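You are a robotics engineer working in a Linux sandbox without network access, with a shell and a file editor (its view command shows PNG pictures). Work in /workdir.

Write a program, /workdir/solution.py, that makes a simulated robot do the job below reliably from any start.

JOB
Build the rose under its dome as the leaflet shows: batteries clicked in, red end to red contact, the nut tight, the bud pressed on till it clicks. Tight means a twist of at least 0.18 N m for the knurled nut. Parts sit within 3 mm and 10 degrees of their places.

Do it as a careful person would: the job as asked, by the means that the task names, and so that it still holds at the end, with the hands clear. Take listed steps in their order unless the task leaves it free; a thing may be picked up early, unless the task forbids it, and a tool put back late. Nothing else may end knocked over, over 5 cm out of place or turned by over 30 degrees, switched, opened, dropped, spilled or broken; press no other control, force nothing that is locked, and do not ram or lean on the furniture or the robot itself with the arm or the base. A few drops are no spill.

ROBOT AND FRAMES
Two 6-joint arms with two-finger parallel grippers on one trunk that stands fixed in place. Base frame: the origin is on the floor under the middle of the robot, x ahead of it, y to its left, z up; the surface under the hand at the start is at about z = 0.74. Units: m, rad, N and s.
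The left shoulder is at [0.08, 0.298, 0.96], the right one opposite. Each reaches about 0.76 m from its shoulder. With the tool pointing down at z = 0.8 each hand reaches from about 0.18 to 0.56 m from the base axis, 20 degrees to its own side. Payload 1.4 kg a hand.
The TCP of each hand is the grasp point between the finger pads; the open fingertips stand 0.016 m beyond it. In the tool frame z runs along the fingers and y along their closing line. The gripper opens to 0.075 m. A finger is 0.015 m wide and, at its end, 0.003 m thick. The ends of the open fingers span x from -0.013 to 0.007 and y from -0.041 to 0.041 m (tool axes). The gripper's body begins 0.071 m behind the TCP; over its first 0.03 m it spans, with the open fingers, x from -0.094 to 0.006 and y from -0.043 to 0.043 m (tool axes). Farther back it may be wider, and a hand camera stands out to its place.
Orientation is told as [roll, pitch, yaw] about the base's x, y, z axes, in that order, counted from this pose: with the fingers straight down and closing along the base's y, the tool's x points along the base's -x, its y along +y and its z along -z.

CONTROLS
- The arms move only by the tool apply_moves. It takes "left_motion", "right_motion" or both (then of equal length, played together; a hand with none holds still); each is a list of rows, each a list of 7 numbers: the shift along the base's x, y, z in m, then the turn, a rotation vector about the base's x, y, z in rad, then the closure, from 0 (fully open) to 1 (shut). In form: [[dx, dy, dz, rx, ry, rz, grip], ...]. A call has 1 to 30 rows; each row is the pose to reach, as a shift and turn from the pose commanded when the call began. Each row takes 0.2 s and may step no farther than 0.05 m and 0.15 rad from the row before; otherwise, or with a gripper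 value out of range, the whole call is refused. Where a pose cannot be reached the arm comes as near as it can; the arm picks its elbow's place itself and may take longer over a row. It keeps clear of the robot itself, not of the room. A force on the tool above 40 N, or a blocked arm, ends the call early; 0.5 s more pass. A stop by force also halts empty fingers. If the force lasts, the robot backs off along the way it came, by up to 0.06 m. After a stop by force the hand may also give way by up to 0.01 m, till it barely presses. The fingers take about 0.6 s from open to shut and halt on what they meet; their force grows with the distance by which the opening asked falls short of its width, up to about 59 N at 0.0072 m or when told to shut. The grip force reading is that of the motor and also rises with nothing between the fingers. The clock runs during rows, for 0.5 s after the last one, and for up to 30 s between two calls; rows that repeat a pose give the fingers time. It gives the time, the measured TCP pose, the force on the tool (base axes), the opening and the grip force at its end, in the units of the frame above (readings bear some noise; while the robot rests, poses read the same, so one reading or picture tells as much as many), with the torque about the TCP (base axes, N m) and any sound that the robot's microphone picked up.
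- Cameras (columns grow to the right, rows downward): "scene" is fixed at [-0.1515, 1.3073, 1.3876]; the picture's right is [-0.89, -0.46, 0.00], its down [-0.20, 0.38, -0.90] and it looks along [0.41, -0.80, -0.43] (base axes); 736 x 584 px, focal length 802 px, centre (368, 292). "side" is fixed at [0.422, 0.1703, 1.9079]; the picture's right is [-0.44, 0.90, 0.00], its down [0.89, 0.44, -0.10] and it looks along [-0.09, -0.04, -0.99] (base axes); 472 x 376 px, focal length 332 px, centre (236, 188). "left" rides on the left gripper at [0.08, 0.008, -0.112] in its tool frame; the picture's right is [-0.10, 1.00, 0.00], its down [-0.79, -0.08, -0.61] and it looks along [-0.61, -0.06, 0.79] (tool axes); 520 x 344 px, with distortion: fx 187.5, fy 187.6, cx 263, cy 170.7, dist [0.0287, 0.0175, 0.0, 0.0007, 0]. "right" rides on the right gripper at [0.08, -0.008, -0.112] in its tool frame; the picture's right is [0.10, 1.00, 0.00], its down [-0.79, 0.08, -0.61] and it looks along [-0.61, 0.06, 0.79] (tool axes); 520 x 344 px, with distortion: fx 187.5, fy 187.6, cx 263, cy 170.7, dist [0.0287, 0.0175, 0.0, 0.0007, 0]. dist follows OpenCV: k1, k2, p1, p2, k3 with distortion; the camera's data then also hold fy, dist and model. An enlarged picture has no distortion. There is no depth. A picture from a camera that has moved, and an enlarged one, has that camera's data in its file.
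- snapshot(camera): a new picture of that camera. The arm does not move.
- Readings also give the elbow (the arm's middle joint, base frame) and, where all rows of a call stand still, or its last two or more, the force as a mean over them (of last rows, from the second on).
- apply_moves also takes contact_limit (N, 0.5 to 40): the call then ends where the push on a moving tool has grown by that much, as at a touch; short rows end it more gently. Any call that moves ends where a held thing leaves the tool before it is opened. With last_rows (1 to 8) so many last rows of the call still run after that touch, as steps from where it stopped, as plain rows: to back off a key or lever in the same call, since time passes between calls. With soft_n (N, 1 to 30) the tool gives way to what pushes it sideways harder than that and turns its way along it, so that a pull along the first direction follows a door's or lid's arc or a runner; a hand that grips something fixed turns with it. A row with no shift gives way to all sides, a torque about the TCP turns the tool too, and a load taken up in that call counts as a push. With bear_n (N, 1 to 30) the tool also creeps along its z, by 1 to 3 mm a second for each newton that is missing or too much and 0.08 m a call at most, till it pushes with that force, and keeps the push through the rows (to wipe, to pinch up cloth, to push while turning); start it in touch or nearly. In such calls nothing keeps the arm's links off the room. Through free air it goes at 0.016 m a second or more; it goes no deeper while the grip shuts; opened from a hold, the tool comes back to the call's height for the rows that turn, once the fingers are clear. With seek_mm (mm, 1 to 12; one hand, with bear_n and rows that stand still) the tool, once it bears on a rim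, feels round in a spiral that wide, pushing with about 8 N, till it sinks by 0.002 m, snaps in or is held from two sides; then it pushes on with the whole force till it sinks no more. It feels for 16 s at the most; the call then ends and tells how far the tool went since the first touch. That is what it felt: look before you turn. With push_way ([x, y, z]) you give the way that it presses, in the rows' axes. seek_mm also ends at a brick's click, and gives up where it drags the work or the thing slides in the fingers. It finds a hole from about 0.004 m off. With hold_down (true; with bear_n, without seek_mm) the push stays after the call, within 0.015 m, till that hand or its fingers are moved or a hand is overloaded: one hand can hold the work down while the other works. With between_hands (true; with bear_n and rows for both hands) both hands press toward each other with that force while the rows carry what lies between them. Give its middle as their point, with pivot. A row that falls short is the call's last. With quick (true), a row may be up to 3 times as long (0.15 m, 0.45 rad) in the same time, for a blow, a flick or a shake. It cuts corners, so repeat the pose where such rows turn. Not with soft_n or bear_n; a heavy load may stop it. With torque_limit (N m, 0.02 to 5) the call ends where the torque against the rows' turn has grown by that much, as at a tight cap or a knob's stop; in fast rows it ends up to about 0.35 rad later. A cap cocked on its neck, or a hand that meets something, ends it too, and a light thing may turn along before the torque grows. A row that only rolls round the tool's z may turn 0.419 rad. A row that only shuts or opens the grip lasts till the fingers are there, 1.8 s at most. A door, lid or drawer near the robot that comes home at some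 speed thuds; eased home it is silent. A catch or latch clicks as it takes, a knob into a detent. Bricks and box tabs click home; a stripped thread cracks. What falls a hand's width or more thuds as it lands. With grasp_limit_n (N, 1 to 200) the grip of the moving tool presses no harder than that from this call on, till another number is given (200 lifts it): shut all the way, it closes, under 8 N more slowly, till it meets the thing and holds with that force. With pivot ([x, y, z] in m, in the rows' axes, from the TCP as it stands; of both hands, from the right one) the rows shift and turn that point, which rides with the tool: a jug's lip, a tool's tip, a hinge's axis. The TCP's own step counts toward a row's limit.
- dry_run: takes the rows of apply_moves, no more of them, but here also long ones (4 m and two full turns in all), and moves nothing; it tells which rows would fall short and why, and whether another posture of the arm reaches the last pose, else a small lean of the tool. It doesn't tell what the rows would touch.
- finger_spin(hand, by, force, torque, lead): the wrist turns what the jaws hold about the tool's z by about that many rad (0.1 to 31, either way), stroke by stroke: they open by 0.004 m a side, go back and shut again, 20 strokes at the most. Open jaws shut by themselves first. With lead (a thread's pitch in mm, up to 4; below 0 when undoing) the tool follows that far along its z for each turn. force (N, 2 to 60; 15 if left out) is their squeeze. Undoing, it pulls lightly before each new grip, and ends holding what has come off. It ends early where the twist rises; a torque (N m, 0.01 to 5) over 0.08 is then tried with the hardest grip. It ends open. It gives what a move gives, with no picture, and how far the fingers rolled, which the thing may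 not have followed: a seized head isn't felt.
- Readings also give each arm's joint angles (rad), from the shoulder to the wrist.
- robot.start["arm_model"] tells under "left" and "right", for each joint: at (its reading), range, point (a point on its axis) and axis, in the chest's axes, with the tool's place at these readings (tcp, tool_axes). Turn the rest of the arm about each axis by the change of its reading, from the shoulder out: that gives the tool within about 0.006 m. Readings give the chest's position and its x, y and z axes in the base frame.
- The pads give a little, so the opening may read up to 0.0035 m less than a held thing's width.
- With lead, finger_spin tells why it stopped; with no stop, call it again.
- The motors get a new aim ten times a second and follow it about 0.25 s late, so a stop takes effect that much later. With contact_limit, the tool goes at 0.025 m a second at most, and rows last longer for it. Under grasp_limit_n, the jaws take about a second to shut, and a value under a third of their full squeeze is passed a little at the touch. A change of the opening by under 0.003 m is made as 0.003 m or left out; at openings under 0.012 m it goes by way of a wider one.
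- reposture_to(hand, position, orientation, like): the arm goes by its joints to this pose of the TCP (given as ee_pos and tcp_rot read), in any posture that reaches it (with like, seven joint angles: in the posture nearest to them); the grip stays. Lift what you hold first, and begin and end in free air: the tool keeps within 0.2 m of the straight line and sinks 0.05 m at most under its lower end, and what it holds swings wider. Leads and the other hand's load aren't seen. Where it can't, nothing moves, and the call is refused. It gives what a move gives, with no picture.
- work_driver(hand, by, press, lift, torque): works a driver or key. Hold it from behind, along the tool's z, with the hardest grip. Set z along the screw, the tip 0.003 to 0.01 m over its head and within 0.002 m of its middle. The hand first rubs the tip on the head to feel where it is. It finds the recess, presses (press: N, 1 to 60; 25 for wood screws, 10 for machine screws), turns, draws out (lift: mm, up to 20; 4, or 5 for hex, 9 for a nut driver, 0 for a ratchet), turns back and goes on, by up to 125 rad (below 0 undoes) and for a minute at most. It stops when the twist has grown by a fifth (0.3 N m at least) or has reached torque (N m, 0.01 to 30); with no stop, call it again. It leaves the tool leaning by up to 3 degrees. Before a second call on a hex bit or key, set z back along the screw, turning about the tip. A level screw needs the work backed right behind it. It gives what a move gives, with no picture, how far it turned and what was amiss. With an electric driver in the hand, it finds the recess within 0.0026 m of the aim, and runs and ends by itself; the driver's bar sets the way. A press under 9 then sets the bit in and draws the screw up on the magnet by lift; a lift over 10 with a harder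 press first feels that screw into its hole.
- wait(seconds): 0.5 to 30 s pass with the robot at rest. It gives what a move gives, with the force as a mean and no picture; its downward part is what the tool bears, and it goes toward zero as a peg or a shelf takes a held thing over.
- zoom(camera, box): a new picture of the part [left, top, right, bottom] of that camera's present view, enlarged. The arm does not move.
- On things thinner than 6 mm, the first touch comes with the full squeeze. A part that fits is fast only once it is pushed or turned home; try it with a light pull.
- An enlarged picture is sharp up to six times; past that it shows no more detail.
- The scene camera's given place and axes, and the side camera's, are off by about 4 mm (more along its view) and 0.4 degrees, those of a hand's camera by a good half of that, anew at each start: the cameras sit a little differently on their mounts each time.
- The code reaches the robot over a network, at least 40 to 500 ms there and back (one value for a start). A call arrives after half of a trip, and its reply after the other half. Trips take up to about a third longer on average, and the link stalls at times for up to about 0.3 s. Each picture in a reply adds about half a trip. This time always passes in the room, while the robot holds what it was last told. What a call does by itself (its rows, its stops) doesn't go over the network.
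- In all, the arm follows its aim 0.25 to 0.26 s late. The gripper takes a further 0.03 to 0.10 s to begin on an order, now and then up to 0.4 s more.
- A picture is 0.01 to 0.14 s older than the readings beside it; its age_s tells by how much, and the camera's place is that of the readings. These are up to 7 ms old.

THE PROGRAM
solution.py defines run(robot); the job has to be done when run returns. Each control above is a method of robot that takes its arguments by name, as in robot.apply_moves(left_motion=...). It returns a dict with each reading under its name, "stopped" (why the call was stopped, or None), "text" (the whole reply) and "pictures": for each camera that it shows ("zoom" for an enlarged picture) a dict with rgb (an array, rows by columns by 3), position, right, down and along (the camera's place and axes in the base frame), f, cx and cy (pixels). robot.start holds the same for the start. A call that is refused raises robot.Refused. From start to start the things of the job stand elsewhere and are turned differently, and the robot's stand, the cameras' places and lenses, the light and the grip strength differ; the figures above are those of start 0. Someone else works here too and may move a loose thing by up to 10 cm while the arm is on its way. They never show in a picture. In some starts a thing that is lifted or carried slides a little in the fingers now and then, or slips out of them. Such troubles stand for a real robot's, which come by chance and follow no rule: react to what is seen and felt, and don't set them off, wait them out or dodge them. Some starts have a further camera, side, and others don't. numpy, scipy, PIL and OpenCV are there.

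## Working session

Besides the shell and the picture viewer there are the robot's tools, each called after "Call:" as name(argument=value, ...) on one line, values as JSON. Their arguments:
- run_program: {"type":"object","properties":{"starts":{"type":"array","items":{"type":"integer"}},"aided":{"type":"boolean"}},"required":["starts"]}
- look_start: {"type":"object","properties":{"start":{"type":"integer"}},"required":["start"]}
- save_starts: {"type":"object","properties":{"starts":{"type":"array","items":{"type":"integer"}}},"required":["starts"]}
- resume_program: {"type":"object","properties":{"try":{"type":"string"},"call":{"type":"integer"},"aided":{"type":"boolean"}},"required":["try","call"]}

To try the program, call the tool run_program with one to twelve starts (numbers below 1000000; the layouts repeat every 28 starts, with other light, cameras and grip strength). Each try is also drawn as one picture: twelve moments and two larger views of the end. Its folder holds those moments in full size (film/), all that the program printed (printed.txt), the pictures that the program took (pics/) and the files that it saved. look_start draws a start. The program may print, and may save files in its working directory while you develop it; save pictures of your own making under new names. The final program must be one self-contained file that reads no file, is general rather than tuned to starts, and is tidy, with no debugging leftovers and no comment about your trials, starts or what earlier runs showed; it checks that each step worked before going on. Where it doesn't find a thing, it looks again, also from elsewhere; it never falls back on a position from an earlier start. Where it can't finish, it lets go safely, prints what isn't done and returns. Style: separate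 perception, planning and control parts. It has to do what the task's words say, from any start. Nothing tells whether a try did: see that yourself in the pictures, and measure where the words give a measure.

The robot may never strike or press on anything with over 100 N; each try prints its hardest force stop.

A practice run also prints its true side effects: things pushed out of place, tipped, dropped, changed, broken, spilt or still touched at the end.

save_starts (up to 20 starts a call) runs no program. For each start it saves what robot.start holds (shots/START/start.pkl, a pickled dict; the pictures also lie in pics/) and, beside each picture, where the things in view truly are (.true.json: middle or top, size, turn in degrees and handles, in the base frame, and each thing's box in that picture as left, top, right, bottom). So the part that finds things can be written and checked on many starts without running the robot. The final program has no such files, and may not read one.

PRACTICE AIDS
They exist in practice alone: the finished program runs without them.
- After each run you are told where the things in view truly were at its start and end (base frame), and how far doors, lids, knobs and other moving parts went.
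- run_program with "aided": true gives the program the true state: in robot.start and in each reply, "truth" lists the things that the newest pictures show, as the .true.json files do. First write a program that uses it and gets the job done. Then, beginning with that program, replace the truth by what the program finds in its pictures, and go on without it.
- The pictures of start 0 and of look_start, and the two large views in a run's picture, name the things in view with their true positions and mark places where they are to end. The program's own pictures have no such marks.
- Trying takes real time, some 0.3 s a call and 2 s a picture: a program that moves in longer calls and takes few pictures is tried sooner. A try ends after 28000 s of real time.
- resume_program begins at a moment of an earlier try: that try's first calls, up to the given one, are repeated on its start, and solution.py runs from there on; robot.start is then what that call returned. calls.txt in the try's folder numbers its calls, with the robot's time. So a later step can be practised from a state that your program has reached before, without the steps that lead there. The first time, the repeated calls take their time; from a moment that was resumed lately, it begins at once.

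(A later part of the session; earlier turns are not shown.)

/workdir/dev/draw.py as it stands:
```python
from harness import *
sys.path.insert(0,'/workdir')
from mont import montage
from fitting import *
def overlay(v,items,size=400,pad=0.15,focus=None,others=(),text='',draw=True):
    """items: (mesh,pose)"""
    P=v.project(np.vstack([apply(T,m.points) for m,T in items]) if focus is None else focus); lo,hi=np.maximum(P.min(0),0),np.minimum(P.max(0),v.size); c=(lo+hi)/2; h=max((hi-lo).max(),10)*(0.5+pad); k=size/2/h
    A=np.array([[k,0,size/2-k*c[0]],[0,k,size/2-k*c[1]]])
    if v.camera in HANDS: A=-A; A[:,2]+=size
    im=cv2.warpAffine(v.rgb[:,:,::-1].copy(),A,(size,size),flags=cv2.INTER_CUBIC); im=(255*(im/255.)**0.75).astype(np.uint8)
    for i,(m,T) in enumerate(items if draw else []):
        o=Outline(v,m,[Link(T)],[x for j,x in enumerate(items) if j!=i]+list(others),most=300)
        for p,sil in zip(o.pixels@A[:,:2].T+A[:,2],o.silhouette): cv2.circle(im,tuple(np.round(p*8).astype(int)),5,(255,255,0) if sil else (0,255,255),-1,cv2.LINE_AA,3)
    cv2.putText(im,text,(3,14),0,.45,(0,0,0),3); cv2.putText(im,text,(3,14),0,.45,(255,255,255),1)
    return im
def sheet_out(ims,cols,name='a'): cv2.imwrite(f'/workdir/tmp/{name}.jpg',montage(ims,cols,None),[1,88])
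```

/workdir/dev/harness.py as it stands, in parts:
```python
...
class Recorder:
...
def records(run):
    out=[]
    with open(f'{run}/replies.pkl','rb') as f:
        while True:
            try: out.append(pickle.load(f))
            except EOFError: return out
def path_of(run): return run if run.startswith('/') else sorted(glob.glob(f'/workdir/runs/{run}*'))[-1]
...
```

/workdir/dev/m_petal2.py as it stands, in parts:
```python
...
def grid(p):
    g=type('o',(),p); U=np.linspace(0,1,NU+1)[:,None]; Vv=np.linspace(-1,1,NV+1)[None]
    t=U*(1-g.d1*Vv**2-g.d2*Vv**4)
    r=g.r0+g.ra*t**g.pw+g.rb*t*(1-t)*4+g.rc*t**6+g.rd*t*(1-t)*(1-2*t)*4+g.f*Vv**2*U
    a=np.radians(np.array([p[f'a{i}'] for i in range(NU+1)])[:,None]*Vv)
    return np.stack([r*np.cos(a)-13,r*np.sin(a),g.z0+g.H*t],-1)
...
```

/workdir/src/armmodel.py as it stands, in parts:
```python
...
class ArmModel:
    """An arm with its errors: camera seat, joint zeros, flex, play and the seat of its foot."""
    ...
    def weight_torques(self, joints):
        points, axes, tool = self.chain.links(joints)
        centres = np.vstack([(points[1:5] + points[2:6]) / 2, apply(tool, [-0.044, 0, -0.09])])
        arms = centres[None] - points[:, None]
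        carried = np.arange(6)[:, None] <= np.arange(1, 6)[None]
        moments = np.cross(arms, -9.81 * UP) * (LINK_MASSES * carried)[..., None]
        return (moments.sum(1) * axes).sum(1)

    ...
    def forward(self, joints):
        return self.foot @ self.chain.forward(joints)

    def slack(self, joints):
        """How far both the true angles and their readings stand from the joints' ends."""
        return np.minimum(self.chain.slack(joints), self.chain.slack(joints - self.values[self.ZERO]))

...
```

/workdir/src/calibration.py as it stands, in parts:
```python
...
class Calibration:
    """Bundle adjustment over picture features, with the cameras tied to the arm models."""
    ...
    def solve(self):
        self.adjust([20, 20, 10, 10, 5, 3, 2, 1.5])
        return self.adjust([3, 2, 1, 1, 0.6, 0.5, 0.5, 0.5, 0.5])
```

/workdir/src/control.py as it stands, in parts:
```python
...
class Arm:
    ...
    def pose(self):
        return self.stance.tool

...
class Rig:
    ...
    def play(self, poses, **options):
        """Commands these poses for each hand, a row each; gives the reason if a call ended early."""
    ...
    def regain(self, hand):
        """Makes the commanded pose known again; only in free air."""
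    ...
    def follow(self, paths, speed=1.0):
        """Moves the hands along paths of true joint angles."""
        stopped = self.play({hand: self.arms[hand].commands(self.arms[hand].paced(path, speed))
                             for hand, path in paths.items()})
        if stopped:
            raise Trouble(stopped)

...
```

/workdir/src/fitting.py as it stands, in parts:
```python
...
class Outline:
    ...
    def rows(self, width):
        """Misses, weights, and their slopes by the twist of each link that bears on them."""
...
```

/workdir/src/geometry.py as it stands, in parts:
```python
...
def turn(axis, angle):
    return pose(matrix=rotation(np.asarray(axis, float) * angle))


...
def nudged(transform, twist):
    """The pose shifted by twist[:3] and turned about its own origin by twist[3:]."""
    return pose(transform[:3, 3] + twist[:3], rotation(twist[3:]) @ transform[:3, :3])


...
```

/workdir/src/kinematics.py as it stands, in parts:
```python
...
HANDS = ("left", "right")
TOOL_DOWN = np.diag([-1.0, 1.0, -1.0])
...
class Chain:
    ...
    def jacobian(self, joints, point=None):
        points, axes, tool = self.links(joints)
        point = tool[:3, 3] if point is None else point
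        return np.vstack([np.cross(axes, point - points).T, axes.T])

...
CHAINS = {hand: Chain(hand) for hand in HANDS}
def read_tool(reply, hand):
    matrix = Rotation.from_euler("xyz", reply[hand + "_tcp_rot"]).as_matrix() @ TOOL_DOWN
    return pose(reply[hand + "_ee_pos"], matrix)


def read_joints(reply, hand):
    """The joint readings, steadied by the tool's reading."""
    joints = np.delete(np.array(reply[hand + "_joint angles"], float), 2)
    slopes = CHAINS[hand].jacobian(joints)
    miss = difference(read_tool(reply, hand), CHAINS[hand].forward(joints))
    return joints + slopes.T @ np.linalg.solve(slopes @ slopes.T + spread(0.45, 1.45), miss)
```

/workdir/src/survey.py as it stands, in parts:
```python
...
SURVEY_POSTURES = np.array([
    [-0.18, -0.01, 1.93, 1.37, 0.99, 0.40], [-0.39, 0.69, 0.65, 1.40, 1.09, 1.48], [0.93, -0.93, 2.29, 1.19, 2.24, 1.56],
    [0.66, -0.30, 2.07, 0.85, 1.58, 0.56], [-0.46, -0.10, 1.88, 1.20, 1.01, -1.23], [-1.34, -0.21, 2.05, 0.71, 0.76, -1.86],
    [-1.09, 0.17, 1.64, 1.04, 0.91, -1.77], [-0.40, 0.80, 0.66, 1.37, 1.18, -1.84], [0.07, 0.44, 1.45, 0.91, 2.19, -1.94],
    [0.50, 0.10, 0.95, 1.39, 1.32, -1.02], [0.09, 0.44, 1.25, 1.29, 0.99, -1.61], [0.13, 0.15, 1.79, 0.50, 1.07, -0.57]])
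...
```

```bash
cd /workdir && export OMP_NUM_THREADS=1 && cat > dev/lags.py <<'E'
"""lags.py RUN a b: joint moves and lags (mrad) per call"""
from harness import *
from control import *
def lags(run):
    L=records(path_of(run)); cmd={h:read_tool(L[0][3],h) for h in HANDS if h+'_ee_pos' in L[0][3]}; q0={}; out=[]
    for n,name,kw,r in L[1:]:
        if name=='reposture_to': cmd[kw['hand']]=pose(kw['position'],Rotation.from_euler('xyz',kw['orientation']).as_matrix()@TOOL_DOWN)
        if name!='apply_moves' or 'refused' in r: continue
        for h in HANDS:
            q=read_joints(r,h); rows=kw.get(h+'_motion')
            if rows:
                cmd[h]=read_tool(r,h) if r['stopped'] else nudged(cmd[h],np.array(rows[-1][:6])); out.append((n,h,len(rows),q,q-q0.get(h,q),CHAINS[h].solve(cmd[h])-q,np.array(r[h+'_force']),r))
            q0[h]=q
    return out
if __name__=='__main__':
  for n,h,k,q,dq,lag,F,r in lags(sys.argv[1]):
    if int(sys.argv[2])<=n<=int(sys.argv[3]): print(n,h[0],k,'q',q.round(1),'dq',(dq*1e3).round().astype(int),'lag',(lag*1e3).round(1),F,r.get('heard',''))
E
python dev/lags.py 014_start8 104 145 | tr -s ' '
```

```text
104 r 13 q [ 0.4 0.4 2.2 0.6 1.6 -0.3] dq [ 793 916 575 -677 -10 -328] lag [-0.1 8.3 5.7 -4.4 -2.7 -5.2] [-0.8 -0.6 1.1] 
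107 r 6 q [ 0.4 0.5 2.2 0.4 1.6 -0.3] dq [ -5 125 56 -192 8 18] lag [ 0. 6.4 6.8 -4.9 5.2 2.9] [1.1 0.7 1.7] 
108 r 1 q [ 0.4 0.5 2.2 0.4 1.6 -0.3] dq [ 2 0 3 -5 1 0] lag [-1.9 6.1 3.4 0.5 4.5 2.9] [0.1 0.5 2.8] 
109 r 6 q [ 0.4 0.4 2.2 0.5 1.6 -0.3] dq [ -3 -104 -25 132 0 -2] lag [ -1.3 -14.1 -10. 8.7 5. 1.5] [-0.6 0.8 -2.3] 
111 r 11 q [ 0.1 0.7 1.7 0.7 1.5 -1.6] dq [ -266 275 -469 187 -23 -1238] lag [-3.4 9.7 -7.4 1.2 -4.6 -7.9] [-3.5 0.8 -0.3] 
112 r 6 q [ 0.1 0.7 1.8 0.6 1.5 -1.6] dq [ 3 77 23 -105 2 -1] lag [ -5.4 14.3 6. -12.5 -1.5 -6.4] [3.2 1.2 2.7] 
113 r 1 q [ 0.1 0.7 1.8 0.6 1.5 -1.6] dq [-3 4 0 2 -2 0] lag [ -2. 10.5 6.5 -14.5 0.6 -6.2] [-1.9 -0.6 2.7] 
114 r 5 q [ 0.1 0.7 1.7 0.7 1.5 -1.6] dq [ -1 -64 -21 92 0 -2] lag [ -4. -15.9 -7.4 4.7 0.6 -4.4] [-0.7 0.1 -1.5] 
115 r 29 q [0.3 0.7 1.7 0.8 2.2 1.8] dq [ 144 10 -33 72 635 3307] lag [ 4.7 10.8 -0.2 0.1 9.5 9. ] [-1.1 -0.5 1.9] 
118 r 6 q [0.2 0.7 1.8 0.6 2.2 1.7] dq [ -62 63 60 -172 5 -75] lag [-1.9 14.6 -0.6 3.2 10.6 0.3] [0.6 1.5 1.4] 
119 r 1 q [0.2 0.7 1.8 0.6 2.2 1.7] dq [0 0 0 0 2 0] lag [-2. 14.3 -0.8 3.2 8.7 0.2] [-0.6 0.2 0.7] 
120 r 6 q [0.2 0.7 1.7 0.7 2.2 1.7] dq [ 0 -76 -18 100 0 -1] lag [ -3.8 -17.1 -11.7 9.9 5.7 -1.2] [-0.7 -0.7 -2. ] 
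122 r 30 q [ 0.5 0.3 2.4 0. 1.1 -0.8] dq [ 267 -374 609 -712 -1063 -2454] lag [ 5.4 10.1 3.2 -5.8 -7.1 -0.5] [ 0.3 -0.6 0.4] 
123 r 1 q [ 0.5 0.3 2.4 -0. 1.1 -0.8] dq [ 1 10 10 -16 0 -1] lag [ 4.6 11.3 0.9 -9.9 -6.9 1.4] [ 0.2 -0.1 1.1] 
124 r 6 q [ 0.5 0.4 2.4 -0.2 1.1 -0.8] dq [ 2 129 23 -156 0 6] lag [ 3.6 14.4 6.1 -14.2 -9.5 2. ] [ 0. -1.3 2.9] 
125 r 1 q [ 0.5 0.4 2.4 -0.2 1.1 -0.8] dq [ 0 3 0 -5 -4 -2] lag [ 3.6 11.4 6. -9.4 -6. 3.6] [ 0.5 -1.8 3.6] 
126 r 5 q [ 0.4 0.3 2.4 -0. 1.1 -0.8] dq [ -46 -122 24 115 -15 -47] lag [ -5. -11.3 7.3 1.7 -9.1 -4.4] [ 0.9 2.1 -1.7] 
127 r 5 q [ 0.4 0.3 2.3 0.1 1. -0.9] dq [-57 0 -77 154 -83 -30] lag [-1.8 9.8 6.9 -6.5 -5.9 -3.7] [-0.9 0.2 1.6] 
130 r 7 q [ 0.4 0.5 2.3 -0.1 1. -0.8] dq [ 67 161 -20 -173 26 89] lag [ 8.2 16.3 -4.2 -17.5 5.2 -1.5] [-5.3 -3.4 4.9] 
131 r 4 q [ 0.4 0.5 2.3 -0.1 1. -0.8] dq [ 0 0 -1 2 0 -5] lag [ 7.9 16.1 -2.7 -19.7 2.6 -9.1] [-3.5 -2.5 4.5] 
132 r 4 q [ 0.4 0.5 2.3 -0.1 1. -0.8] dq [ 1 2 -6 10 2 0] lag [ 11. 19.9 -1. -32.9 3.7 -3.4] [-3.7 -3.8 5.1] 
133 r 4 q [ 0.4 0.5 2.3 -0.1 1.1 -0.8] dq [ 1 0 0 -2 2 14] lag [ 14.3 25.6 -5.3 -34. 3.8 -2.2] [-3.8 -4.4 5.9] 
134 r 1 q [ 0.4 0.5 2.3 -0.1 1.1 -0.8] dq [ 5 5 0 -28 7 -3] lag [ 9.1 20.2 -5.1 -5.6 -3.2 0.6] [-1.7 -2.4 4.3] 
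135 r 6 q [ 0.4 0.4 2.3 0.1 1.1 -0.8] dq [ -2 -119 -22 147 0 0] lag [ 1.3 -12.9 -6.7 0.7 -4.8 -2.7] [-0.3 0.3 -2.5] 
137 r 13 q [ 0.2 1.1 0.9 1.3 0.9 -1.4] dq [ -267 758 -1430 1257 -145 -597] lag [-1.7 6.2 6.7 1. -8.6 -2.6] [-2.2 -0.3 0.4] 
138 r 4 q [ 0.2 1.1 0.9 1.3 0.9 -1.3] dq [ 3 13 28 -44 0 8] lag [ 4.1 7.7 -1.6 3.2 -8.5 2. ] [-7.7 -0.9 0.9] 
140 r 4 q [ 0.2 1.1 0.9 1.3 0.9 -1.3] dq [ 2 4 2 -7 12 7] lag [ 4. 6.9 11.4 -6.6 5. 6. ] [-1.9 -0.2 0.6] 
141 r 4 q [ 0.2 1.1 0.9 1.3 0.9 -1.3] dq [ 2 0 12 -10 1 4] lag [ 2.4 -15.8 -0.7 3.4 0.3 2.2] [ 4.6 0. -2.1] 
142 r 4 q [ 0.2 1.1 0.9 1.3 0.9 -1.3] dq [-2 -4 -5 14 -2 -9] lag [ -1.7 -10.7 -14.9 8.7 -6.5 -2.4] [-7.3 -1.2 -1.1] 
143 r 4 q [ 0.2 1.1 0.9 1.3 0.9 -1.3] dq [ -3 13 -32 17 -1 5] lag [-2.5 4.7 3.6 -1.3 -5.3 5.1] [-5.3 0.4 -0.5] 
144 r 8 q [ 0.2 1.1 0.9 1.3 0.9 -1.3] dq [ 4 1 27 -37 0 7] lag [ 1.5 13.2 22.5 -19.5 -3.4 -1.7] [3.5 0. 4.1] 
145 r 4 q [ 0.2 1.1 0.9 1.3 0.9 -1.3] dq [ 0 -5 0 25 0 -10] lag [ 1.7 -23.1 7. -2.4 -0.2 -3.8] [ 4.3 0. -1.5] 
```

```bash
cd /workdir; cat dev/t_stick.py; ls runs
```

```text
import sys; sys.path.insert(0,'/workdir/dev')
from basic import *
import glob
R={}
for f in sorted(glob.glob('/workdir/runs/009_start*/out.pkl')):
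    o=pickle.load(open(f,'rb'))
    for h in HANDS:
        for tag in dict.fromkeys(e['tag'] for e in o):
            es=[e for e in o if e['tag']==tag and e['h']==h]
            lag=np.array([e['qc']-e['q'] for e in es])[1:]
            d=np.array([difference(CHAINS[h].forward(e['qc']),e['T']) for e in es])[1:]
            R.setdefault(tag,[]).append((lag.mean(0),lag.std(0,ddof=1),d[:,:3].mean(0),d[:,:3].std(0,ddof=1),(es[-1]['t']-es[0]['t'])/7))
for tag,v in R.items():
    print(tag,'t',np.mean([x[4] for x in v]).round(2))
    print('  lag mean',(np.mean([x[0] for x in v],0)*1e3).round(1),'spread of mean',(np.std([x[0] for x in v],0)*1e3).round(1),'scatter',(np.sqrt(np.mean([x[1]**2 for x in v],0))*1e3).round(1))
    print('  pos mean',(np.mean([x[2] for x in v],0)*1e3).round(1),'scatter',(np.sqrt(np.mean([x[3]**2 for x in v],0))*1e3).round(2))
003_start0
004_start0
005_start0
006_start0
006_start28
007_start0
008_start0
009_start0
009_start1
009_start2
009_start4
009_start5
009_start6
011_start0
011_start1
012_start11
012_start14
012_start15
012_start3
012_start7
012_start8
013_start2
013_start8
014_start2
014_start8
```

```bash
cd /workdir && export OMP_NUM_THREADS=1 && cp solution.py dev/s_battery.py && cat > solution.py <<'E'
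import sys; sys.path.insert(0,'/workdir/dev')
from devjob import *
def postures():
    out=[]; ch=CHAINS['left']
    for r,z,pitch,roll,spin in [(.25,.98,0,0,0),(.33,.98,10,20,1),(.42,.98,25,-20,-1),(.5,.98,40,0,0),(.56,.98,50,30,1.4),(.6,1.0,65,-30,-1.4),(.38,.98,-5,-35,0.5),(.45,1.0,70,0,0)]:
        T=pose(ch.foot*(1,1,0))@at(yaw=25)@pose([r,0,z])@at(pitch=-pitch,roll=roll)@pose(matrix=TOOL_DOWN)@turn(UP,spin); q=ch.solve(T); print(q.round(2),ch.slack(q)); out+=[q]*int(ch.slack(q)>.08)
    return out
def run(robot):
    robot=Recorder(robot); cal=Calibration(); rig=Rig(robot,cal.arms); rng=np.random.default_rng(1)
    rig.follow({h:[SURVEY_POSTURES[0]] for h in HANDS})
    for h in HANDS: rig.regain(h)
    for q in postures():
        rig.follow({h:[q] for h in HANDS}); c=q.copy()
        for k in range(8):
            s=rng.choice([-1,1],6) if k%2==0 else -s
            goal=q+s*np.array([12,26,20,20,16,16])*1e-3*rng.uniform(.7,1.3,6); share=[[.3,.6,.85,1],[.5,.85,1],[.2,.4,.6,.8,.93,1],[.3,.6,.85,1]][k//2]
            rig.play({h:[CHAINS[h].forward(c+(goal-c)*t) for t in share] for h in HANDS}); c=goal
if __name__=='__main__': postures()
E
python solution.py
```

```text
[-0.44  0.08  1.74  1.32  1.57 -0.  ] 0.21647706282544643
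[-0.16  0.25  1.63  1.19  1.95 -0.71] 0.34208162645501705
[-0.67  0.37  1.51  0.92  1.13  0.76] 0.6157419987319452
[-0.44  0.42  1.43  0.6   1.57  0.  ] 0.9388346338640183
[-0.19  0.69  1.3   0.4   2.28 -1.19] 0.8299170530963247
[-0.68  0.74  1.31  0.04  0.83  1.26] 0.7954073731904081
[-0.62  0.78  0.83  1.74  0.99 -0.71] -0.20199500612450239
[-0.44 -0.05  2.27 -0.3   1.57 -0.  ] 0.7881799946134307
```

```bash
cd /workdir && sed -i 's/(.38,.98,-5,-35,0.5)/(.64,.98,62,0,0.5),(.3,.96,0,-35,0.5)/' solution.py && python solution.py | tail -4
```

```text
[-0.68  0.74  1.31  0.04  0.83  1.26] 0.7954073731904081
[-0.4   0.73  1.2   0.13  1.61 -0.48] 0.7601702477508683
[-0.66  0.34  1.58  1.38  0.98 -0.77] 0.15805524200423382
[-0.44 -0.05  2.27 -0.3   1.57 -0.  ] 0.7881799946134307
```

Call:
run_program(starts=[8,9,10,12])

```text
start 8: the program ran to its end; ended at 137 s after 84 calls; force stops 0; side effects: none; picture: runs/015_start8/film.png
truly, at the start (base frame, m): dome base middle [0.475, -0.146, 0.767], turned -87.0 degrees; battery cover middle [0.392, -0.504, 0.747], turned -97.0 degrees; rose stem middle [0.488, -0.017, 0.799], turned -93.0 degrees; rose leaf middle [0.543, 0.296, 0.745], turned 110.0 degrees; rose leaf middle [0.263, 0.037, 0.749], turned -139.0 degrees; rose leaf middle [0.303, -0.143, 0.745], turned 171.0 degrees; rose calyx middle [0.409, 0.051, 0.761], turned -95.0 degrees; outer petal middle [0.447, 0.158, 0.744], turned -93.0 degrees; outer petal middle [0.373, 0.274, 0.744], turned 100.0 degrees; outer petal middle [0.579, -0.229, 0.744], turned 66.0 degrees; outer petal middle [0.603, 0.015, 0.744], turned -87.0 degrees; large petal ring middle [0.668, 0.203, 0.76], turned 8.0 degrees; small petal ring middle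 [0.661, 0.112, 0.757], turned -118.0 degrees; clear dome middle [0.586, -0.419, 0.831], turned 178.0 degrees; battery middle [0.548, -0.29, 0.747], turned -65.0 degrees; battery middle [0.311, -0.217, 0.747], turned 44.0 degrees
truly, at the end (base frame, m): dome base middle [0.475, -0.146, 0.767], turned -87.0 degrees; battery cover middle [0.392, -0.504, 0.747], turned -97.0 degrees; rose stem middle [0.488, -0.017, 0.799], turned -93.0 degrees; rose leaf middle [0.543, 0.296, 0.745], turned 110.0 degrees; rose leaf middle [0.263, 0.037, 0.749], turned -139.0 degrees; rose leaf middle [0.303, -0.143, 0.745], turned 171.0 degrees; rose calyx middle [0.409, 0.051, 0.761], turned -95.0 degrees; outer petal middle [0.447, 0.158, 0.744], turned -93.0 degrees; outer petal middle [0.373, 0.274, 0.744], turned 100.0 degrees; outer petal middle [0.579, -0.229, 0.744], turned 66.0 degrees; outer petal middle [0.603, 0.015, 0.744], turned -87.0 degrees; large petal ring middle [0.668, 0.203, 0.76], turned 8.0 degrees; small petal ring middle [0.661, 0.112, 0.757], turned -118.0 degrees; clear dome middle [0.586, -0.419, 0.831], turned 178.0 degrees; battery middle [0.548, -0.29, 0.747], turned -65.0 degrees; battery middle [0.311, -0.217, 0.747], turned 44.0 degrees
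[-0.44  0.08  1.74  1.32  1.57 -0.  ] 0.21647706282544643
[-0.16  0.25  1.63  1.19  1.95 -0.71] 0.34208162645501705
[-0.67  0.37  1.51  0.92  1.13  0.76] 0.6157419987319452
[-0.44  0.42  1.43  0.6   1.57  0.  ] 0.9388346338640183
[-0.19  0.69  1.3   0.4   2.28 -1.19] 0.8299170530963247
[-0.68  0.74  1.31  0.04  0.83  1.26] 0.7954073731904081
[-0.4   0.73  1.2   0.13  1.61 -0.48] 0.7601702477508683
[-0.66  0.34  1.58  1.38  0.98 -0.77] 0.15805524200423382
[-0.44 -0.05  2.27 -0.3   1.57 -0.  ] 0.7881799946134307

start 9: the program ran to its end; ended at 138 s after 84 calls; force stops 0; side effects: none; picture: runs/015_start9/film.png
truly, at the start (base frame, m): dome base middle [0.546, -0.33, 0.767], turned 156.0 degrees; battery cover middle [0.386, -0.632, 0.747], turned -140.0 degrees; rose stem middle [0.488, -0.165, 0.799], turned -90.0 degrees; rose leaf middle [0.281, -0.112, 0.745], turned 177.0 degrees; rose leaf middle [0.312, -0.321, 0.745], turned -18.0 degrees; rose leaf middle [0.397, -0.24, 0.745], turned -128.0 degrees; rose calyx middle [0.393, -0.023, 0.761], turned 10.0 degrees; outer petal middle [0.367, 0.151, 0.744], turned 3.0 degrees; outer petal middle [0.692, -0.053, 0.744], turned 113.0 degrees; outer petal middle [0.263, -0.228, 0.744], turned -13.0 degrees; outer petal middle [0.615, 0.047, 0.744], turned 142.0 degrees; large petal ring middle [0.309, 0.147, 0.76], turned 11.0 degrees; small petal ring middle [0.654, 0.047, 0.757], turned -29.0 degrees; clear dome middle [0.571, -0.543, 0.831], turned -8.0 degrees; battery middle [0.434, -0.474, 0.747], turned -17.0 degrees; battery middle [0.283, -0.414, 0.747], turned -137.0 degrees
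truly, at the end (base frame, m): dome base middle [0.546, -0.33, 0.767], turned 156.0 degrees; battery cover middle [0.386, -0.632, 0.747], turned -140.0 degrees; rose stem middle [0.488, -0.165, 0.799], turned -90.0 degrees; rose leaf middle [0.281, -0.112, 0.745], turned 177.0 degrees; rose leaf middle [0.312, -0.321, 0.745], turned -18.0 degrees; rose leaf middle [0.397, -0.24, 0.745], turned -128.0 degrees; rose calyx middle [0.393, -0.023, 0.761], turned 10.0 degrees; outer petal middle [0.367, 0.151, 0.744], turned 3.0 degrees; outer petal middle [0.692, -0.053, 0.744], turned 113.0 degrees; outer petal middle [0.263, -0.228, 0.744], turned -13.0 degrees; outer petal middle [0.615, 0.047, 0.744], turned 142.0 degrees; large petal ring middle [0.309, 0.147, 0.76], turned 11.0 degrees; small petal ring middle [0.654, 0.047, 0.757], turned -29.0 degrees; clear dome middle [0.557, -0.539, 0.831], turned -9.0 degrees; battery middle [0.434, -0.474, 0.747], turned -17.0 degrees; battery middle [0.283, -0.414, 0.747], turned -137.0 degrees
[-0.44  0.08  1.74  1.32  1.57 -0.  ] 0.21647706282544643
[-0.16  0.25  1.63  1.19  1.95 -0.71] 0.34208162645501705
[-0.67  0.37  1.51  0.92  1.13  0.76] 0.6157419987319452
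[-0.44  0.42  1.43  0.6   1.57  0.  ] 0.9388346338640183
[-0.19  0.69  1.3   0.4   2.28 -1.19] 0.8299170530963247
[-0.68  0.74  1.31  0.04  0.83  1.26] 0.7954073731904081
[-0.4   0.73  1.2   0.13  1.61 -0.48] 0.7601702477508683
[-0.66  0.34  1.58  1.38  0.98 -0.77] 0.15805524200423382
[-0.44 -0.05  2.27 -0.3   1.57 -0.  ] 0.7881799946134307

start 10: the program ran to its end; ended at 169 s after 84 calls; force stops 0; side effects: none; picture: runs/015_start10/film.png
truly, at the start (base frame, m): dome base middle [0.448, -0.207, 0.767], turned -94.0 degrees; battery cover middle [0.423, -0.562, 0.747], turned 168.0 degrees; rose stem middle [0.509, -0.072, 0.799], turned -90.0 degrees; rose leaf middle [0.387, 0.243, 0.745], turned -80.0 degrees; rose leaf middle [0.439, 0.187, 0.745], turned -73.0 degrees; rose leaf middle [0.326, 0.07, 0.752], turned -179.0 degrees; rose calyx middle [0.431, -0.075, 0.761], turned 163.0 degrees; outer petal middle [0.586, -0.209, 0.744], turned 22.0 degrees; outer petal middle [0.716, 0.114, 0.744], turned 174.0 degrees; outer petal middle [0.505, 0.197, 0.744], turned 41.0 degrees; outer petal middle [0.59, -0.09, 0.76], turned -172.0 degrees; large petal ring middle [0.632, 0.223, 0.76], turned -6.0 degrees; small petal ring middle [0.323, -0.233, 0.757], turned 179.0 degrees; clear dome middle [0.618, -0.524, 0.831], turned 17.0 degrees; battery middle [0.488, -0.342, 0.747], turned 147.0 degrees; battery middle [0.274, -0.225, 0.747], turned -90.0 degrees
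truly, at the end (base frame, m): dome base middle [0.448, -0.207, 0.767], turned -94.0 degrees; battery cover middle [0.423, -0.562, 0.747], turned 168.0 degrees; rose stem middle [0.509, -0.072, 0.799], turned -90.0 degrees; rose leaf middle [0.387, 0.243, 0.745], turned -80.0 degrees; rose leaf middle [0.439, 0.187, 0.745], turned -73.0 degrees; rose leaf middle [0.326, 0.07, 0.752], turned -179.0 degrees; rose calyx middle [0.431, -0.075, 0.761], turned 163.0 degrees; outer petal middle [0.586, -0.209, 0.744], turned 22.0 degrees; outer petal middle [0.716, 0.114, 0.744], turned 174.0 degrees; outer petal middle [0.505, 0.197, 0.744], turned 41.0 degrees; outer petal middle [0.59, -0.09, 0.76], turned -172.0 degrees; large petal ring middle [0.632, 0.223, 0.76], turned -6.0 degrees; small petal ring middle [0.323, -0.233, 0.757], turned 179.0 degrees; clear dome middle [0.635, -0.564, 0.831], turned 10.0 degrees; battery middle [0.488, -0.342, 0.747], turned 147.0 degrees; battery middle [0.274, -0.225, 0.747], turned -90.0 degrees
[-0.44  0.08  1.74  1.32  1.57 -0.  ] 0.21647706282544643
[-0.16  0.25  1.63  1.19  1.95 -0.71] 0.34208162645501705
[-0.67  0.37  1.51  0.92  1.13  0.76] 0.6157419987319452
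[-0.44  0.42  1.43  0.6   1.57  0.  ] 0.9388346338640183
[-0.19  0.69  1.3   0.4   2.28 -1.19] 0.8299170530963247
[-0.68  0.74  1.31  0.04  0.83  1.26] 0.7954073731904081
[-0.4   0.73  1.2   0.13  1.61 -0.48] 0.7601702477508683
[-0.66  0.34  1.58  1.38  0.98 -0.77] 0.15805524200423382
[-0.44 -0.05  2.27 -0.3   1.57 -0.  ] 0.7881799946134307

start 12: the program ran to its end; ended at 140 s after 84 calls; force stops 0; side effects: none; picture: runs/015_start12/film.png
truly, at the start (base frame, m): dome base middle [0.518, -0.293, 0.767], turned 9.0 degrees; battery cover middle [0.389, -0.632, 0.747], turned 109.0 degrees; rose stem middle [0.488, -0.165, 0.799], turned -90.0 degrees; rose leaf middle [0.351, 0.061, 0.762], turned 155.0 degrees; rose leaf middle [0.35, -0.032, 0.757], turned -137.0 degrees; rose leaf middle [0.307, -0.117, 0.75], turned -5.0 degrees; rose calyx middle [0.36, -0.21, 0.75], turned -149.0 degrees; outer petal middle [0.444, 0.011, 0.751], turned 12.0 degrees; outer petal middle [0.606, 0.042, 0.744], turned 28.0 degrees; outer petal middle [0.635, 0.141, 0.744], turned 149.0 degrees; outer petal middle [0.67, 0.01, 0.744], turned -114.0 degrees; large petal ring middle [0.342, 0.128, 0.76], turned 178.0 degrees; small petal ring middle [0.301, -0.264, 0.757], turned -123.0 degrees; clear dome middle [0.494, -0.469, 0.831], turned 9.0 degrees; battery middle [0.367, -0.329, 0.747], turned -70.0 degrees; battery middle [0.345, -0.409, 0.747], turned 10.0 degrees
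truly, at the end (base frame, m): dome base middle [0.518, -0.293, 0.767], turned 9.0 degrees; battery cover middle [0.389, -0.632, 0.747], turned 109.0 degrees; rose stem middle [0.488, -0.165, 0.799], turned -90.0 degrees; rose leaf middle [0.351, 0.061, 0.762], turned 155.0 degrees; rose leaf middle [0.35, -0.032, 0.757], turned -137.0 degrees; rose leaf middle [0.307, -0.117, 0.75], turned -5.0 degrees; rose calyx middle [0.36, -0.21, 0.75], turned -149.0 degrees; outer petal middle [0.444, 0.011, 0.751], turned 12.0 degrees; outer petal middle [0.606, 0.042, 0.744], turned 28.0 degrees; outer petal middle [0.635, 0.141, 0.744], turned 149.0 degrees; outer petal middle [0.67, 0.01, 0.744], turned -114.0 degrees; large petal ring middle [0.342, 0.128, 0.76], turned 178.0 degrees; small petal ring middle [0.301, -0.264, 0.757], turned -123.0 degrees; clear dome middle [0.474, -0.453, 0.831], turned 4.0 degrees; battery middle [0.367, -0.329, 0.747], turned -70.0 degrees; battery middle [0.345, -0.409, 0.747], turned 10.0 degrees
[-0.44  0.08  1.74  1.32  1.57 -0.  ] 0.21647706282544643
[-0.16  0.25  1.63  1.19  1.95 -0.71] 0.34208162645501705
[-0.67  0.37  1.51  0.92  1.13  0.76] 0.6157419987319452
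[-0.44  0.42  1.43  0.6   1.57  0.  ] 0.9388346338640183
[-0.19  0.69  1.3   0.4   2.28 -1.19] 0.8299170530963247
[-0.68  0.74  1.31  0.04  0.83  1.26] 0.7954073731904081
[-0.4   0.73  1.2   0.13  1.61 -0.48] 0.7601702477508683
[-0.66  0.34  1.58  1.38  0.98 -0.77] 0.15805524200423382
[-0.44 -0.05  2.27 -0.3   1.57 -0.  ] 0.7881799946134307
```

```bash
cd /workdir && export OMP_NUM_THREADS=1 && cat > dev/t_fric.py <<'E'
from lags import *
import matplotlib; matplotlib.use('Agg'); import matplotlib.pyplot as plt
fig,ax=plt.subplots(4,6,figsize=(19,10))
for i,s in enumerate((8,9,10,12)):
  D=[d for d in lags(f'015_start{s}') if d[0]>3 and abs(d[4]).max()<.1]
  for h,c in zip(HANDS,'rb'):
    m=ArmModel(h); E=[d for d in D if d[1]==h]; tau=np.array([m.weight_torques(d[3]) for d in E]); dq=np.array([d[4] for d in E]); lag=np.array([d[5] for d in E])*1e3
    for j in range(6):
      mv=abs(dq[:,j])>.004; x=tau[:,j]+np.random.normal(0,.01*(np.ptp(tau[:,j])+.01),len(tau))
      for sg,mk in((1,'^'),(-1,'v')): k=mv&(np.sign(dq[:,j])==sg); ax[i,j].plot(x[k],lag[k,j],c+mk,ms=3)
      ax[i,j].plot(x[~mv],lag[~mv,j],c+'x',ms=4); ax[i,j].grid(True)
plt.tight_layout(); plt.savefig('/workdir/tmp/a.png',dpi=85)
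E
timeout 100 python dev/t_fric.py
```

```text
Traceback (most recent call last):
  File "/workdir/dev/t_fric.py", line 2, in <module>
    import matplotlib; matplotlib.use('Agg'); import matplotlib.pyplot as plt
    ^^^^^^^^^^^^^^^^^
ModuleNotFoundError: No module named 'matplotlib'
```

```bash
cd /workdir && export OMP_NUM_THREADS=1 && cat > dev/t_fric.py <<'E'
from lags import *
for j in range(6):
 print('joint',j+1)
 for i,s in enumerate((8,9,10,12)):
  D=[d for d in lags(f'015_start{s}') if d[0]>3 and abs(d[4]).max()<.1]; line=''
  for h in HANDS:
    m=ArmModel(h); E=[d for d in D if d[1]==h]; tau=np.array([m.weight_torques(d[3]) for d in E])[:,j]; dq=np.array([d[4] for d in E])[:,j]; lag=np.array([d[5] for d in E])[:,j]*1e3
    mv=abs(dq)>.004; sg=np.sign(dq); A=np.column_stack([np.ones(len(sg)),tau,sg,sg*abs(tau)])[mv]; x=np.linalg.solve(A.T@A+np.diag([0,1e-2,0,1e-2]),A.T@lag[mv]); r=lag[mv]-A@x
    line+=f' | n{mv.sum():3d} off {x[0]:5.1f} g {x[1]:5.2f} F {x[2]:5.1f} mu {x[3]:5.2f} sd {r.std():.1f} stuck{np.abs(lag[~mv]).max(initial=0):5.1f}'
  print(s,line)
 print('tau',tau.min().round(1),tau.max().round(1))
D=[d for d in lags('015_start8') if d[0]>3 and d[1]=='right']
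for d in D[54:64]: print(d[0],d[2],(d[4]*1e3).round(),(d[5]*1e3).round(1))
E
timeout 100 python dev/t_fric.py
```

```text
joint 1
8  | n 61 off  -0.8 g  0.00 F   3.6 mu  0.00 sd 1.7 stuck  3.9 | n 61 off  -0.4 g  0.00 F   4.0 mu  0.00 sd 1.6 stuck  8.6
9  | n 64 off  -0.9 g  0.00 F   3.9 mu  0.00 sd 2.1 stuck  3.5 | n 63 off  -0.4 g  0.00 F   3.8 mu  0.00 sd 1.8 stuck  5.5
10  | n 62 off  -0.6 g  0.00 F   3.0 mu  0.00 sd 1.4 stuck  3.6 | n 62 off   0.1 g  0.00 F   3.2 mu  0.00 sd 1.4 stuck  3.5
12  | n 61 off  -0.1 g  0.00 F   3.2 mu  0.00 sd 1.3 stuck  3.8 | n 63 off  -0.4 g  0.00 F   4.0 mu  0.00 sd 1.6 stuck  6.6
tau 0.0 0.0
joint 2
8  | n 62 off  -1.7 g -0.03 F  -0.8 mu  1.43 sd 3.0 stuck 14.5 | n 62 off   1.8 g -0.41 F   2.7 mu  1.09 sd 3.0 stuck 14.3
9  | n 62 off  -0.5 g -0.13 F   2.5 mu  1.04 sd 3.5 stuck 12.5 | n 63 off   0.7 g -0.20 F   2.1 mu  1.04 sd 3.7 stuck 16.6
10  | n 63 off   1.5 g -0.36 F  -1.1 mu  1.34 sd 2.9 stuck 16.2 | n 60 off   1.0 g -0.33 F   2.2 mu  1.09 sd 2.2 stuck 19.5
12  | n 63 off   0.1 g -0.27 F   1.1 mu  1.27 sd 2.6 stuck 11.5 | n 64 off   0.8 g -0.27 F   1.6 mu  1.09 sd 2.8 stuck 10.5
tau 5.6 12.2
joint 3
8  | n 61 off   1.9 g -0.62 F   3.6 mu  0.20 sd 4.2 stuck 19.5 | n 60 off  -7.0 g  0.99 F   7.4 mu -0.34 sd 4.9 stuck 12.7
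9  | n 61 off  -3.2 g  0.01 F  22.7 mu -2.96 sd 5.7 stuck 10.1 | n 62 off  -3.3 g -0.00 F  -1.4 mu  1.32 sd 6.1 stuck  7.8
10  | n 63 off  -3.8 g  0.33 F  11.7 mu -1.06 sd 4.3 stuck  7.9 | n 66 off  -4.9 g  0.53 F   4.6 mu  0.11 sd 4.0 stuck  7.9
12  | n 64 off -13.4 g  2.02 F  -0.1 mu  0.99 sd 4.0 stuck  5.7 | n 61 off  -6.5 g  0.73 F   3.8 mu  0.33 sd 4.5 stuck 12.4
tau 4.7 6.5
joint 4
8  | n 65 off   1.1 g  1.17 F   4.4 mu  1.40 sd 4.5 stuck 15.6 | n 65 off   1.7 g -0.26 F   4.2 mu  0.34 sd 4.7 stuck  5.2
9  | n 64 off   1.0 g  0.62 F   3.5 mu -0.33 sd 4.9 stuck 11.3 | n 62 off   2.5 g -0.39 F   4.6 mu -1.37 sd 5.0 stuck 10.7
10  | n 65 off   2.0 g -0.64 F   5.0 mu  0.74 sd 4.8 stuck  8.1 | n 66 off   1.3 g -0.40 F   4.1 mu  1.01 sd 4.4 stuck  4.5
12  | n 65 off   2.1 g -1.15 F   4.3 mu -0.47 sd 4.5 stuck 10.2 | n 63 off   2.2 g -0.25 F   4.0 mu  1.36 sd 4.4 stuck  8.7
tau -0.3 1.5
joint 5
8  | n 64 off  -0.4 g -2.46 F   4.2 mu  8.64 sd 2.5 stuck  8.4 | n 62 off  -0.2 g -5.69 F   5.6 mu 10.12 sd 2.5 stuck 17.6
9  | n 66 off  -0.4 g -3.59 F   6.0 mu  5.51 sd 2.9 stuck  8.4 | n 66 off  -0.5 g -2.21 F   5.3 mu  8.16 sd 2.7 stuck 10.7
10  | n 66 off  -0.3 g -2.90 F   4.6 mu  8.29 sd 2.7 stuck 10.4 | n 67 off  -0.4 g -2.26 F   3.8 mu  8.99 sd 2.2 stuck  7.4
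12  | n 65 off  -0.5 g -0.75 F   4.7 mu 10.13 sd 2.3 stuck  8.5 | n 65 off  -0.1 g -3.61 F   5.1 mu  4.77 sd 3.0 stuck  8.1
tau -0.3 0.3
joint 6
8  | n 66 off  -0.2 g  0.00 F   4.1 mu  0.00 sd 2.6 stuck  3.7 | n 66 off  -0.2 g  0.00 F   4.0 mu  0.00 sd 2.6 stuck  5.6
9  | n 64 off  -0.4 g -0.00 F   5.2 mu -0.00 sd 2.7 stuck  4.6 | n 68 off  -0.1 g -0.00 F   4.6 mu -0.00 sd 2.8 stuck  4.4
10  | n 66 off  -0.5 g -0.00 F   4.4 mu -0.00 sd 2.1 stuck  3.4 | n 65 off   0.3 g  0.00 F   4.0 mu -0.00 sd 2.4 stuck  5.6
12  | n 64 off  -0.0 g -0.00 F   5.4 mu -0.00 sd 2.5 stuck  7.4 | n 66 off  -0.5 g -0.00 F   4.6 mu -0.00 sd 2.5 stuck  2.9
tau -0.0 0.0
58 18 [  271.   -10.  -117.    61.   757. -1733.] [  7.1 -13.3 -17.3   8.6  11.9  -7. ]
59 4 [14. 26. 17. -7. -3.  5.] [ 2.9 13.4 -2.5  4.3 -7.   9.5]
60 4 [-22. -26. -35.  28.  12. -18.] [ -2.7 -17.3 -11.7   8.4  10.8  -4.7]
61 3 [ -2.  -6.  20. -22. -16.  32.] [ -1.3 -18.2   9.1 -11.7  -7.    0.5]
62 3 [ 18.  29. -26.  29.  23. -29.] [ 3.6 10.  -1.6  6.1  3.  -2.8]
63 6 [-16. -20.  -4.  11.   5.  -2.] [ -5.5 -20.6   3.3  -2.8   0.1  -2.5]
64 6 [ 18.  27.  41. -43. -24.  28.] [ 2.3  9.8  5.2 -5.1 -5.8  1.4]
65 4 [  3. -27.   4.  -6.  22.  -2.] [  0.2 -20.    1.3   6.2   3.6  -3. ]
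66 4 [-16.  11. -36.  30. -28. -21.] [ -4.3  14.2 -14.3  14.9  -5.2  -5.4]
67 13 [-263. -403.  388. 1238. -614. -295.] [ -4.3  -9.2   1.4   8.8 -11.7   0.7]
```

```bash
cd /workdir && export OMP_NUM_THREADS=1 && cat > dev/t_fric.py <<'E'
from lags import *
R=[];C=[];Z=[]
for s in (8,9,10,12):
  D=[d for d in lags(f'015_start{s}') if d[0]>3 and abs(d[4]).max()<.1]
  for d in D:
    n,h,k,q,dq,lag,F,r=d; tau=ArmModel(h).weight_torques(q); sg=np.sign(dq)
    pred=(np.array([0,.8-.28*tau[1],-2.5,1.8,-3*tau[4],0])+sg*np.array([3.6,1.5+1.15*tau[1],6,4.3,4.8+8*abs(tau[4]),4.5]))*1e-3
    if (abs(dq)>.003).all(): R.append((lag-pred)*1e3); C.append(CHAINS[h].jacobian(q)@R[-1]); Z.append((k,s,n,h=='left',*dq*1e3,*(np.delete(r[h+'_joint angles'],2)-q)*1e3))
R=np.array(R);C=np.array(C);Z=np.array(Z); print(len(R)); print(R.std(0).round(1)); print(np.corrcoef(R.T).round(2)); print('cart',C.std(0).round(2)); print('raw-steadied',Z[:,-6:].std(0).round(2))
for k in (3,4,6): print(k,R[Z[:,0]==k].std(0).round(1),C[Z[:,0]==k].std(0).round(2),(R*np.sign(Z[:,4:10]))[Z[:,0]==k].mean(0).round(1))
print('resid vs dq'); print((np.linalg.lstsq(np.column_stack([Z[:,4:10],np.sign(Z[:,4:10])]),R,rcond=None)[0]).round(2))
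# same call across starts
G={}
for r,z in zip(R,Z): G.setdefault(z[2],[]).append(r)
print('within call',np.sqrt(np.mean([np.var(v,0,ddof=1) for v in G.values() if len(v)>3],0)).round(1))
E
timeout 100 python dev/t_fric.py
```

```text
374
[1.7 3.  4.7 4.6 2.8 2.6]
[[ 1.   -0.02  0.06  0.01  0.47  0.31]
 [-0.02  1.   -0.63  0.44  0.02 -0.06]
 [ 0.06 -0.63  1.   -0.65 -0.    0.08]
 [ 0.01  0.44 -0.65  1.    0.05 -0.11]
 [ 0.47  0.02 -0.    0.05  1.    0.17]
 [ 0.31 -0.06  0.08 -0.11  0.17  1.  ]]
cart [0.72 0.7  1.15 2.73 4.   2.49]
raw-steadied [0.35 0.31 0.29 0.25 0.25 0.25]
3 [1.7 3.2 5.  5.2 2.9 2.4] [0.86 0.79 1.43 2.9  5.27 2.51] [ 0.1  0.3 -0.3  1.2 -0.  -0.3]
4 [1.7 3.  4.5 4.3 2.7 2.5] [0.68 0.63 1.07 2.53 3.42 2.37] [-0.  -0.1  0.1  0.5  0.1  0.6]
6 [1.6 2.9 4.7 4.7 2.9 2.7] [0.61 0.74 0.95 2.95 3.61 2.72] [-0.3  0.2 -0.8 -0.2 -0.2 -0.5]
resid vs dq
[[-0.1  -0.05  0.05 -0.07 -0.1   0.03]
 [ 0.01 -0.05  0.06 -0.04  0.02  0.04]
 [ 0.01  0.04 -0.07  0.08  0.03  0.01]
 [ 0.01 -0.05  0.08 -0.04  0.01 -0.  ]
 [-0.04 -0.03 -0.05  0.14 -0.05 -0.02]
 [-0.01  0.02  0.   -0.01 -0.01 -0.07]
 [ 1.68  0.84 -1.16  1.24  1.47 -0.48]
 [-0.33  1.45 -2.45  1.63 -0.8  -1.25]
 [-0.48 -0.77  1.58 -1.64 -0.62 -0.6 ]
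 [-0.14  1.72 -2.61  1.74 -0.46  0.19]
 [ 0.6   0.8   0.86 -2.4   0.79  0.43]
 [ 0.07 -0.35 -0.82  0.66  0.37  1.48]]
within call [1.6 2.6 4.1 3.7 2.6 2.3]
```

```bash
cd /workdir && export OMP_NUM_THREADS=1 && cat >> dev/t_fric.py <<'E'
print('----')
key=Z[:,1]*2+Z[:,3]; C2=C.copy()
for k in set(key): C2[key==k]-=C[key==k].mean(0)
print('demeaned',C2.std(0).round(2))
for k in sorted(set(key)): print(k,C[key==k].mean(0).round(1),C[key==k].std(0).round(2))
# best linear model in joint space from signs, judged in Cartesian space
J=np.array([CHAINS['left' if z[3] else 'right'].jacobian(d) for z,d in zip(Z,Q)])
X=np.column_stack([np.sign(Z[:,4:10]),np.ones(len(Z))]); W=np.array([1,1,1,.1,.1,.1])
for name,mask in (('diag',np.c_[np.eye(6),np.ones(6)]>0),('full',np.ones((6,7),bool))):
  A=(np.einsum('nij,nk->nijk',J*W[:,None],X))[:,:,mask].reshape(len(Z)*6,-1); x=np.linalg.lstsq(A,(C*W).ravel(),rcond=None)[0]; M=np.zeros((6,7)); M[mask]=x; print(name,((C*W).ravel()-A@x).reshape(-1,6).std(0)/W); print(M.round(1))
E
sed -i 's/^R=\[\];C=\[\];Z=\[\]/R=[];C=[];Z=[];Q=[]/; s/: R.append((lag-pred)/: Q.append(q); R.append((lag-pred)/' dev/t_fric.py; timeout 100 python dev/t_fric.py | sed -n '/----/,$p'
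```

```text
----
demeaned [0.71 0.67 1.15 2.71 3.98 2.47]
16.0 [-0.1 -0.2 -0.1 -0.3  0.3 -0.6] [0.79 0.63 0.9  3.1  3.18 2.97]
17.0 [-0.1  0.2 -0.2 -0.6  0.4 -0.1] [0.57 0.92 1.4  3.33 4.34 2.61]
18.0 [ 0.  -0.2  0.   0.1  0.2 -0.1] [0.78 0.68 1.42 2.32 4.19 2.01]
19.0 [-0.   0.3 -0.1  0.3  0.4  0.1] [0.99 0.65 1.23 2.79 3.62 2.3 ]
20.0 [ 0.1  0.1  0.   0.2 -0.4  0.2] [0.7  0.59 0.94 2.18 3.66 2.78]
21.0 [-0.2  0.1 -0.1 -0.   0.6 -0.1] [0.54 0.71 1.11 3.07 4.44 2.27]
24.0 [-0.1 -0.1  0.  -0.   0.3  0.5] [0.68 0.64 1.11 2.61 4.5  2.63]
25.0 [-0.1 -0.   0.1  0.  -0.5 -0.1] [0.52 0.51 0.92 2.   3.68 1.99]
diag [0.7146 0.6778 1.1329 2.7957 4.026  2.4984]
[[-0.   0.   0.   0.   0.   0.  -0.6]
 [ 0.  -0.2  0.   0.   0.   0.   0.2]
 [ 0.   0.   0.1  0.   0.   0.  -0. ]
 [ 0.   0.   0.   0.1  0.   0.  -0.2]
 [ 0.   0.   0.   0.  -0.6  0.  -0.8]
 [ 0.   0.   0.   0.   0.  -0.1 -0.1]]
full [0.7092 0.6623 1.0526 2.8712 3.8796 2.5339]
[[ 0.2 -0.3 -0.   0.1  0.  -0.1 -0.6]
 [ 0.1  0.6 -0.2  0.6 -0.2 -0.1 -0. ]
 [-0.5 -1.3  0.6 -0.4  0.3 -0.8  0.2]
 [-0.2  1.2 -0.2  0.4 -0.2  0.6 -0.4]
 [ 0.5 -0.6  0.3  0.2 -0.3  0.2 -0.8]
 [ 0.2 -0.4 -0.4  0.   0.2  0.1 -0. ]]
```

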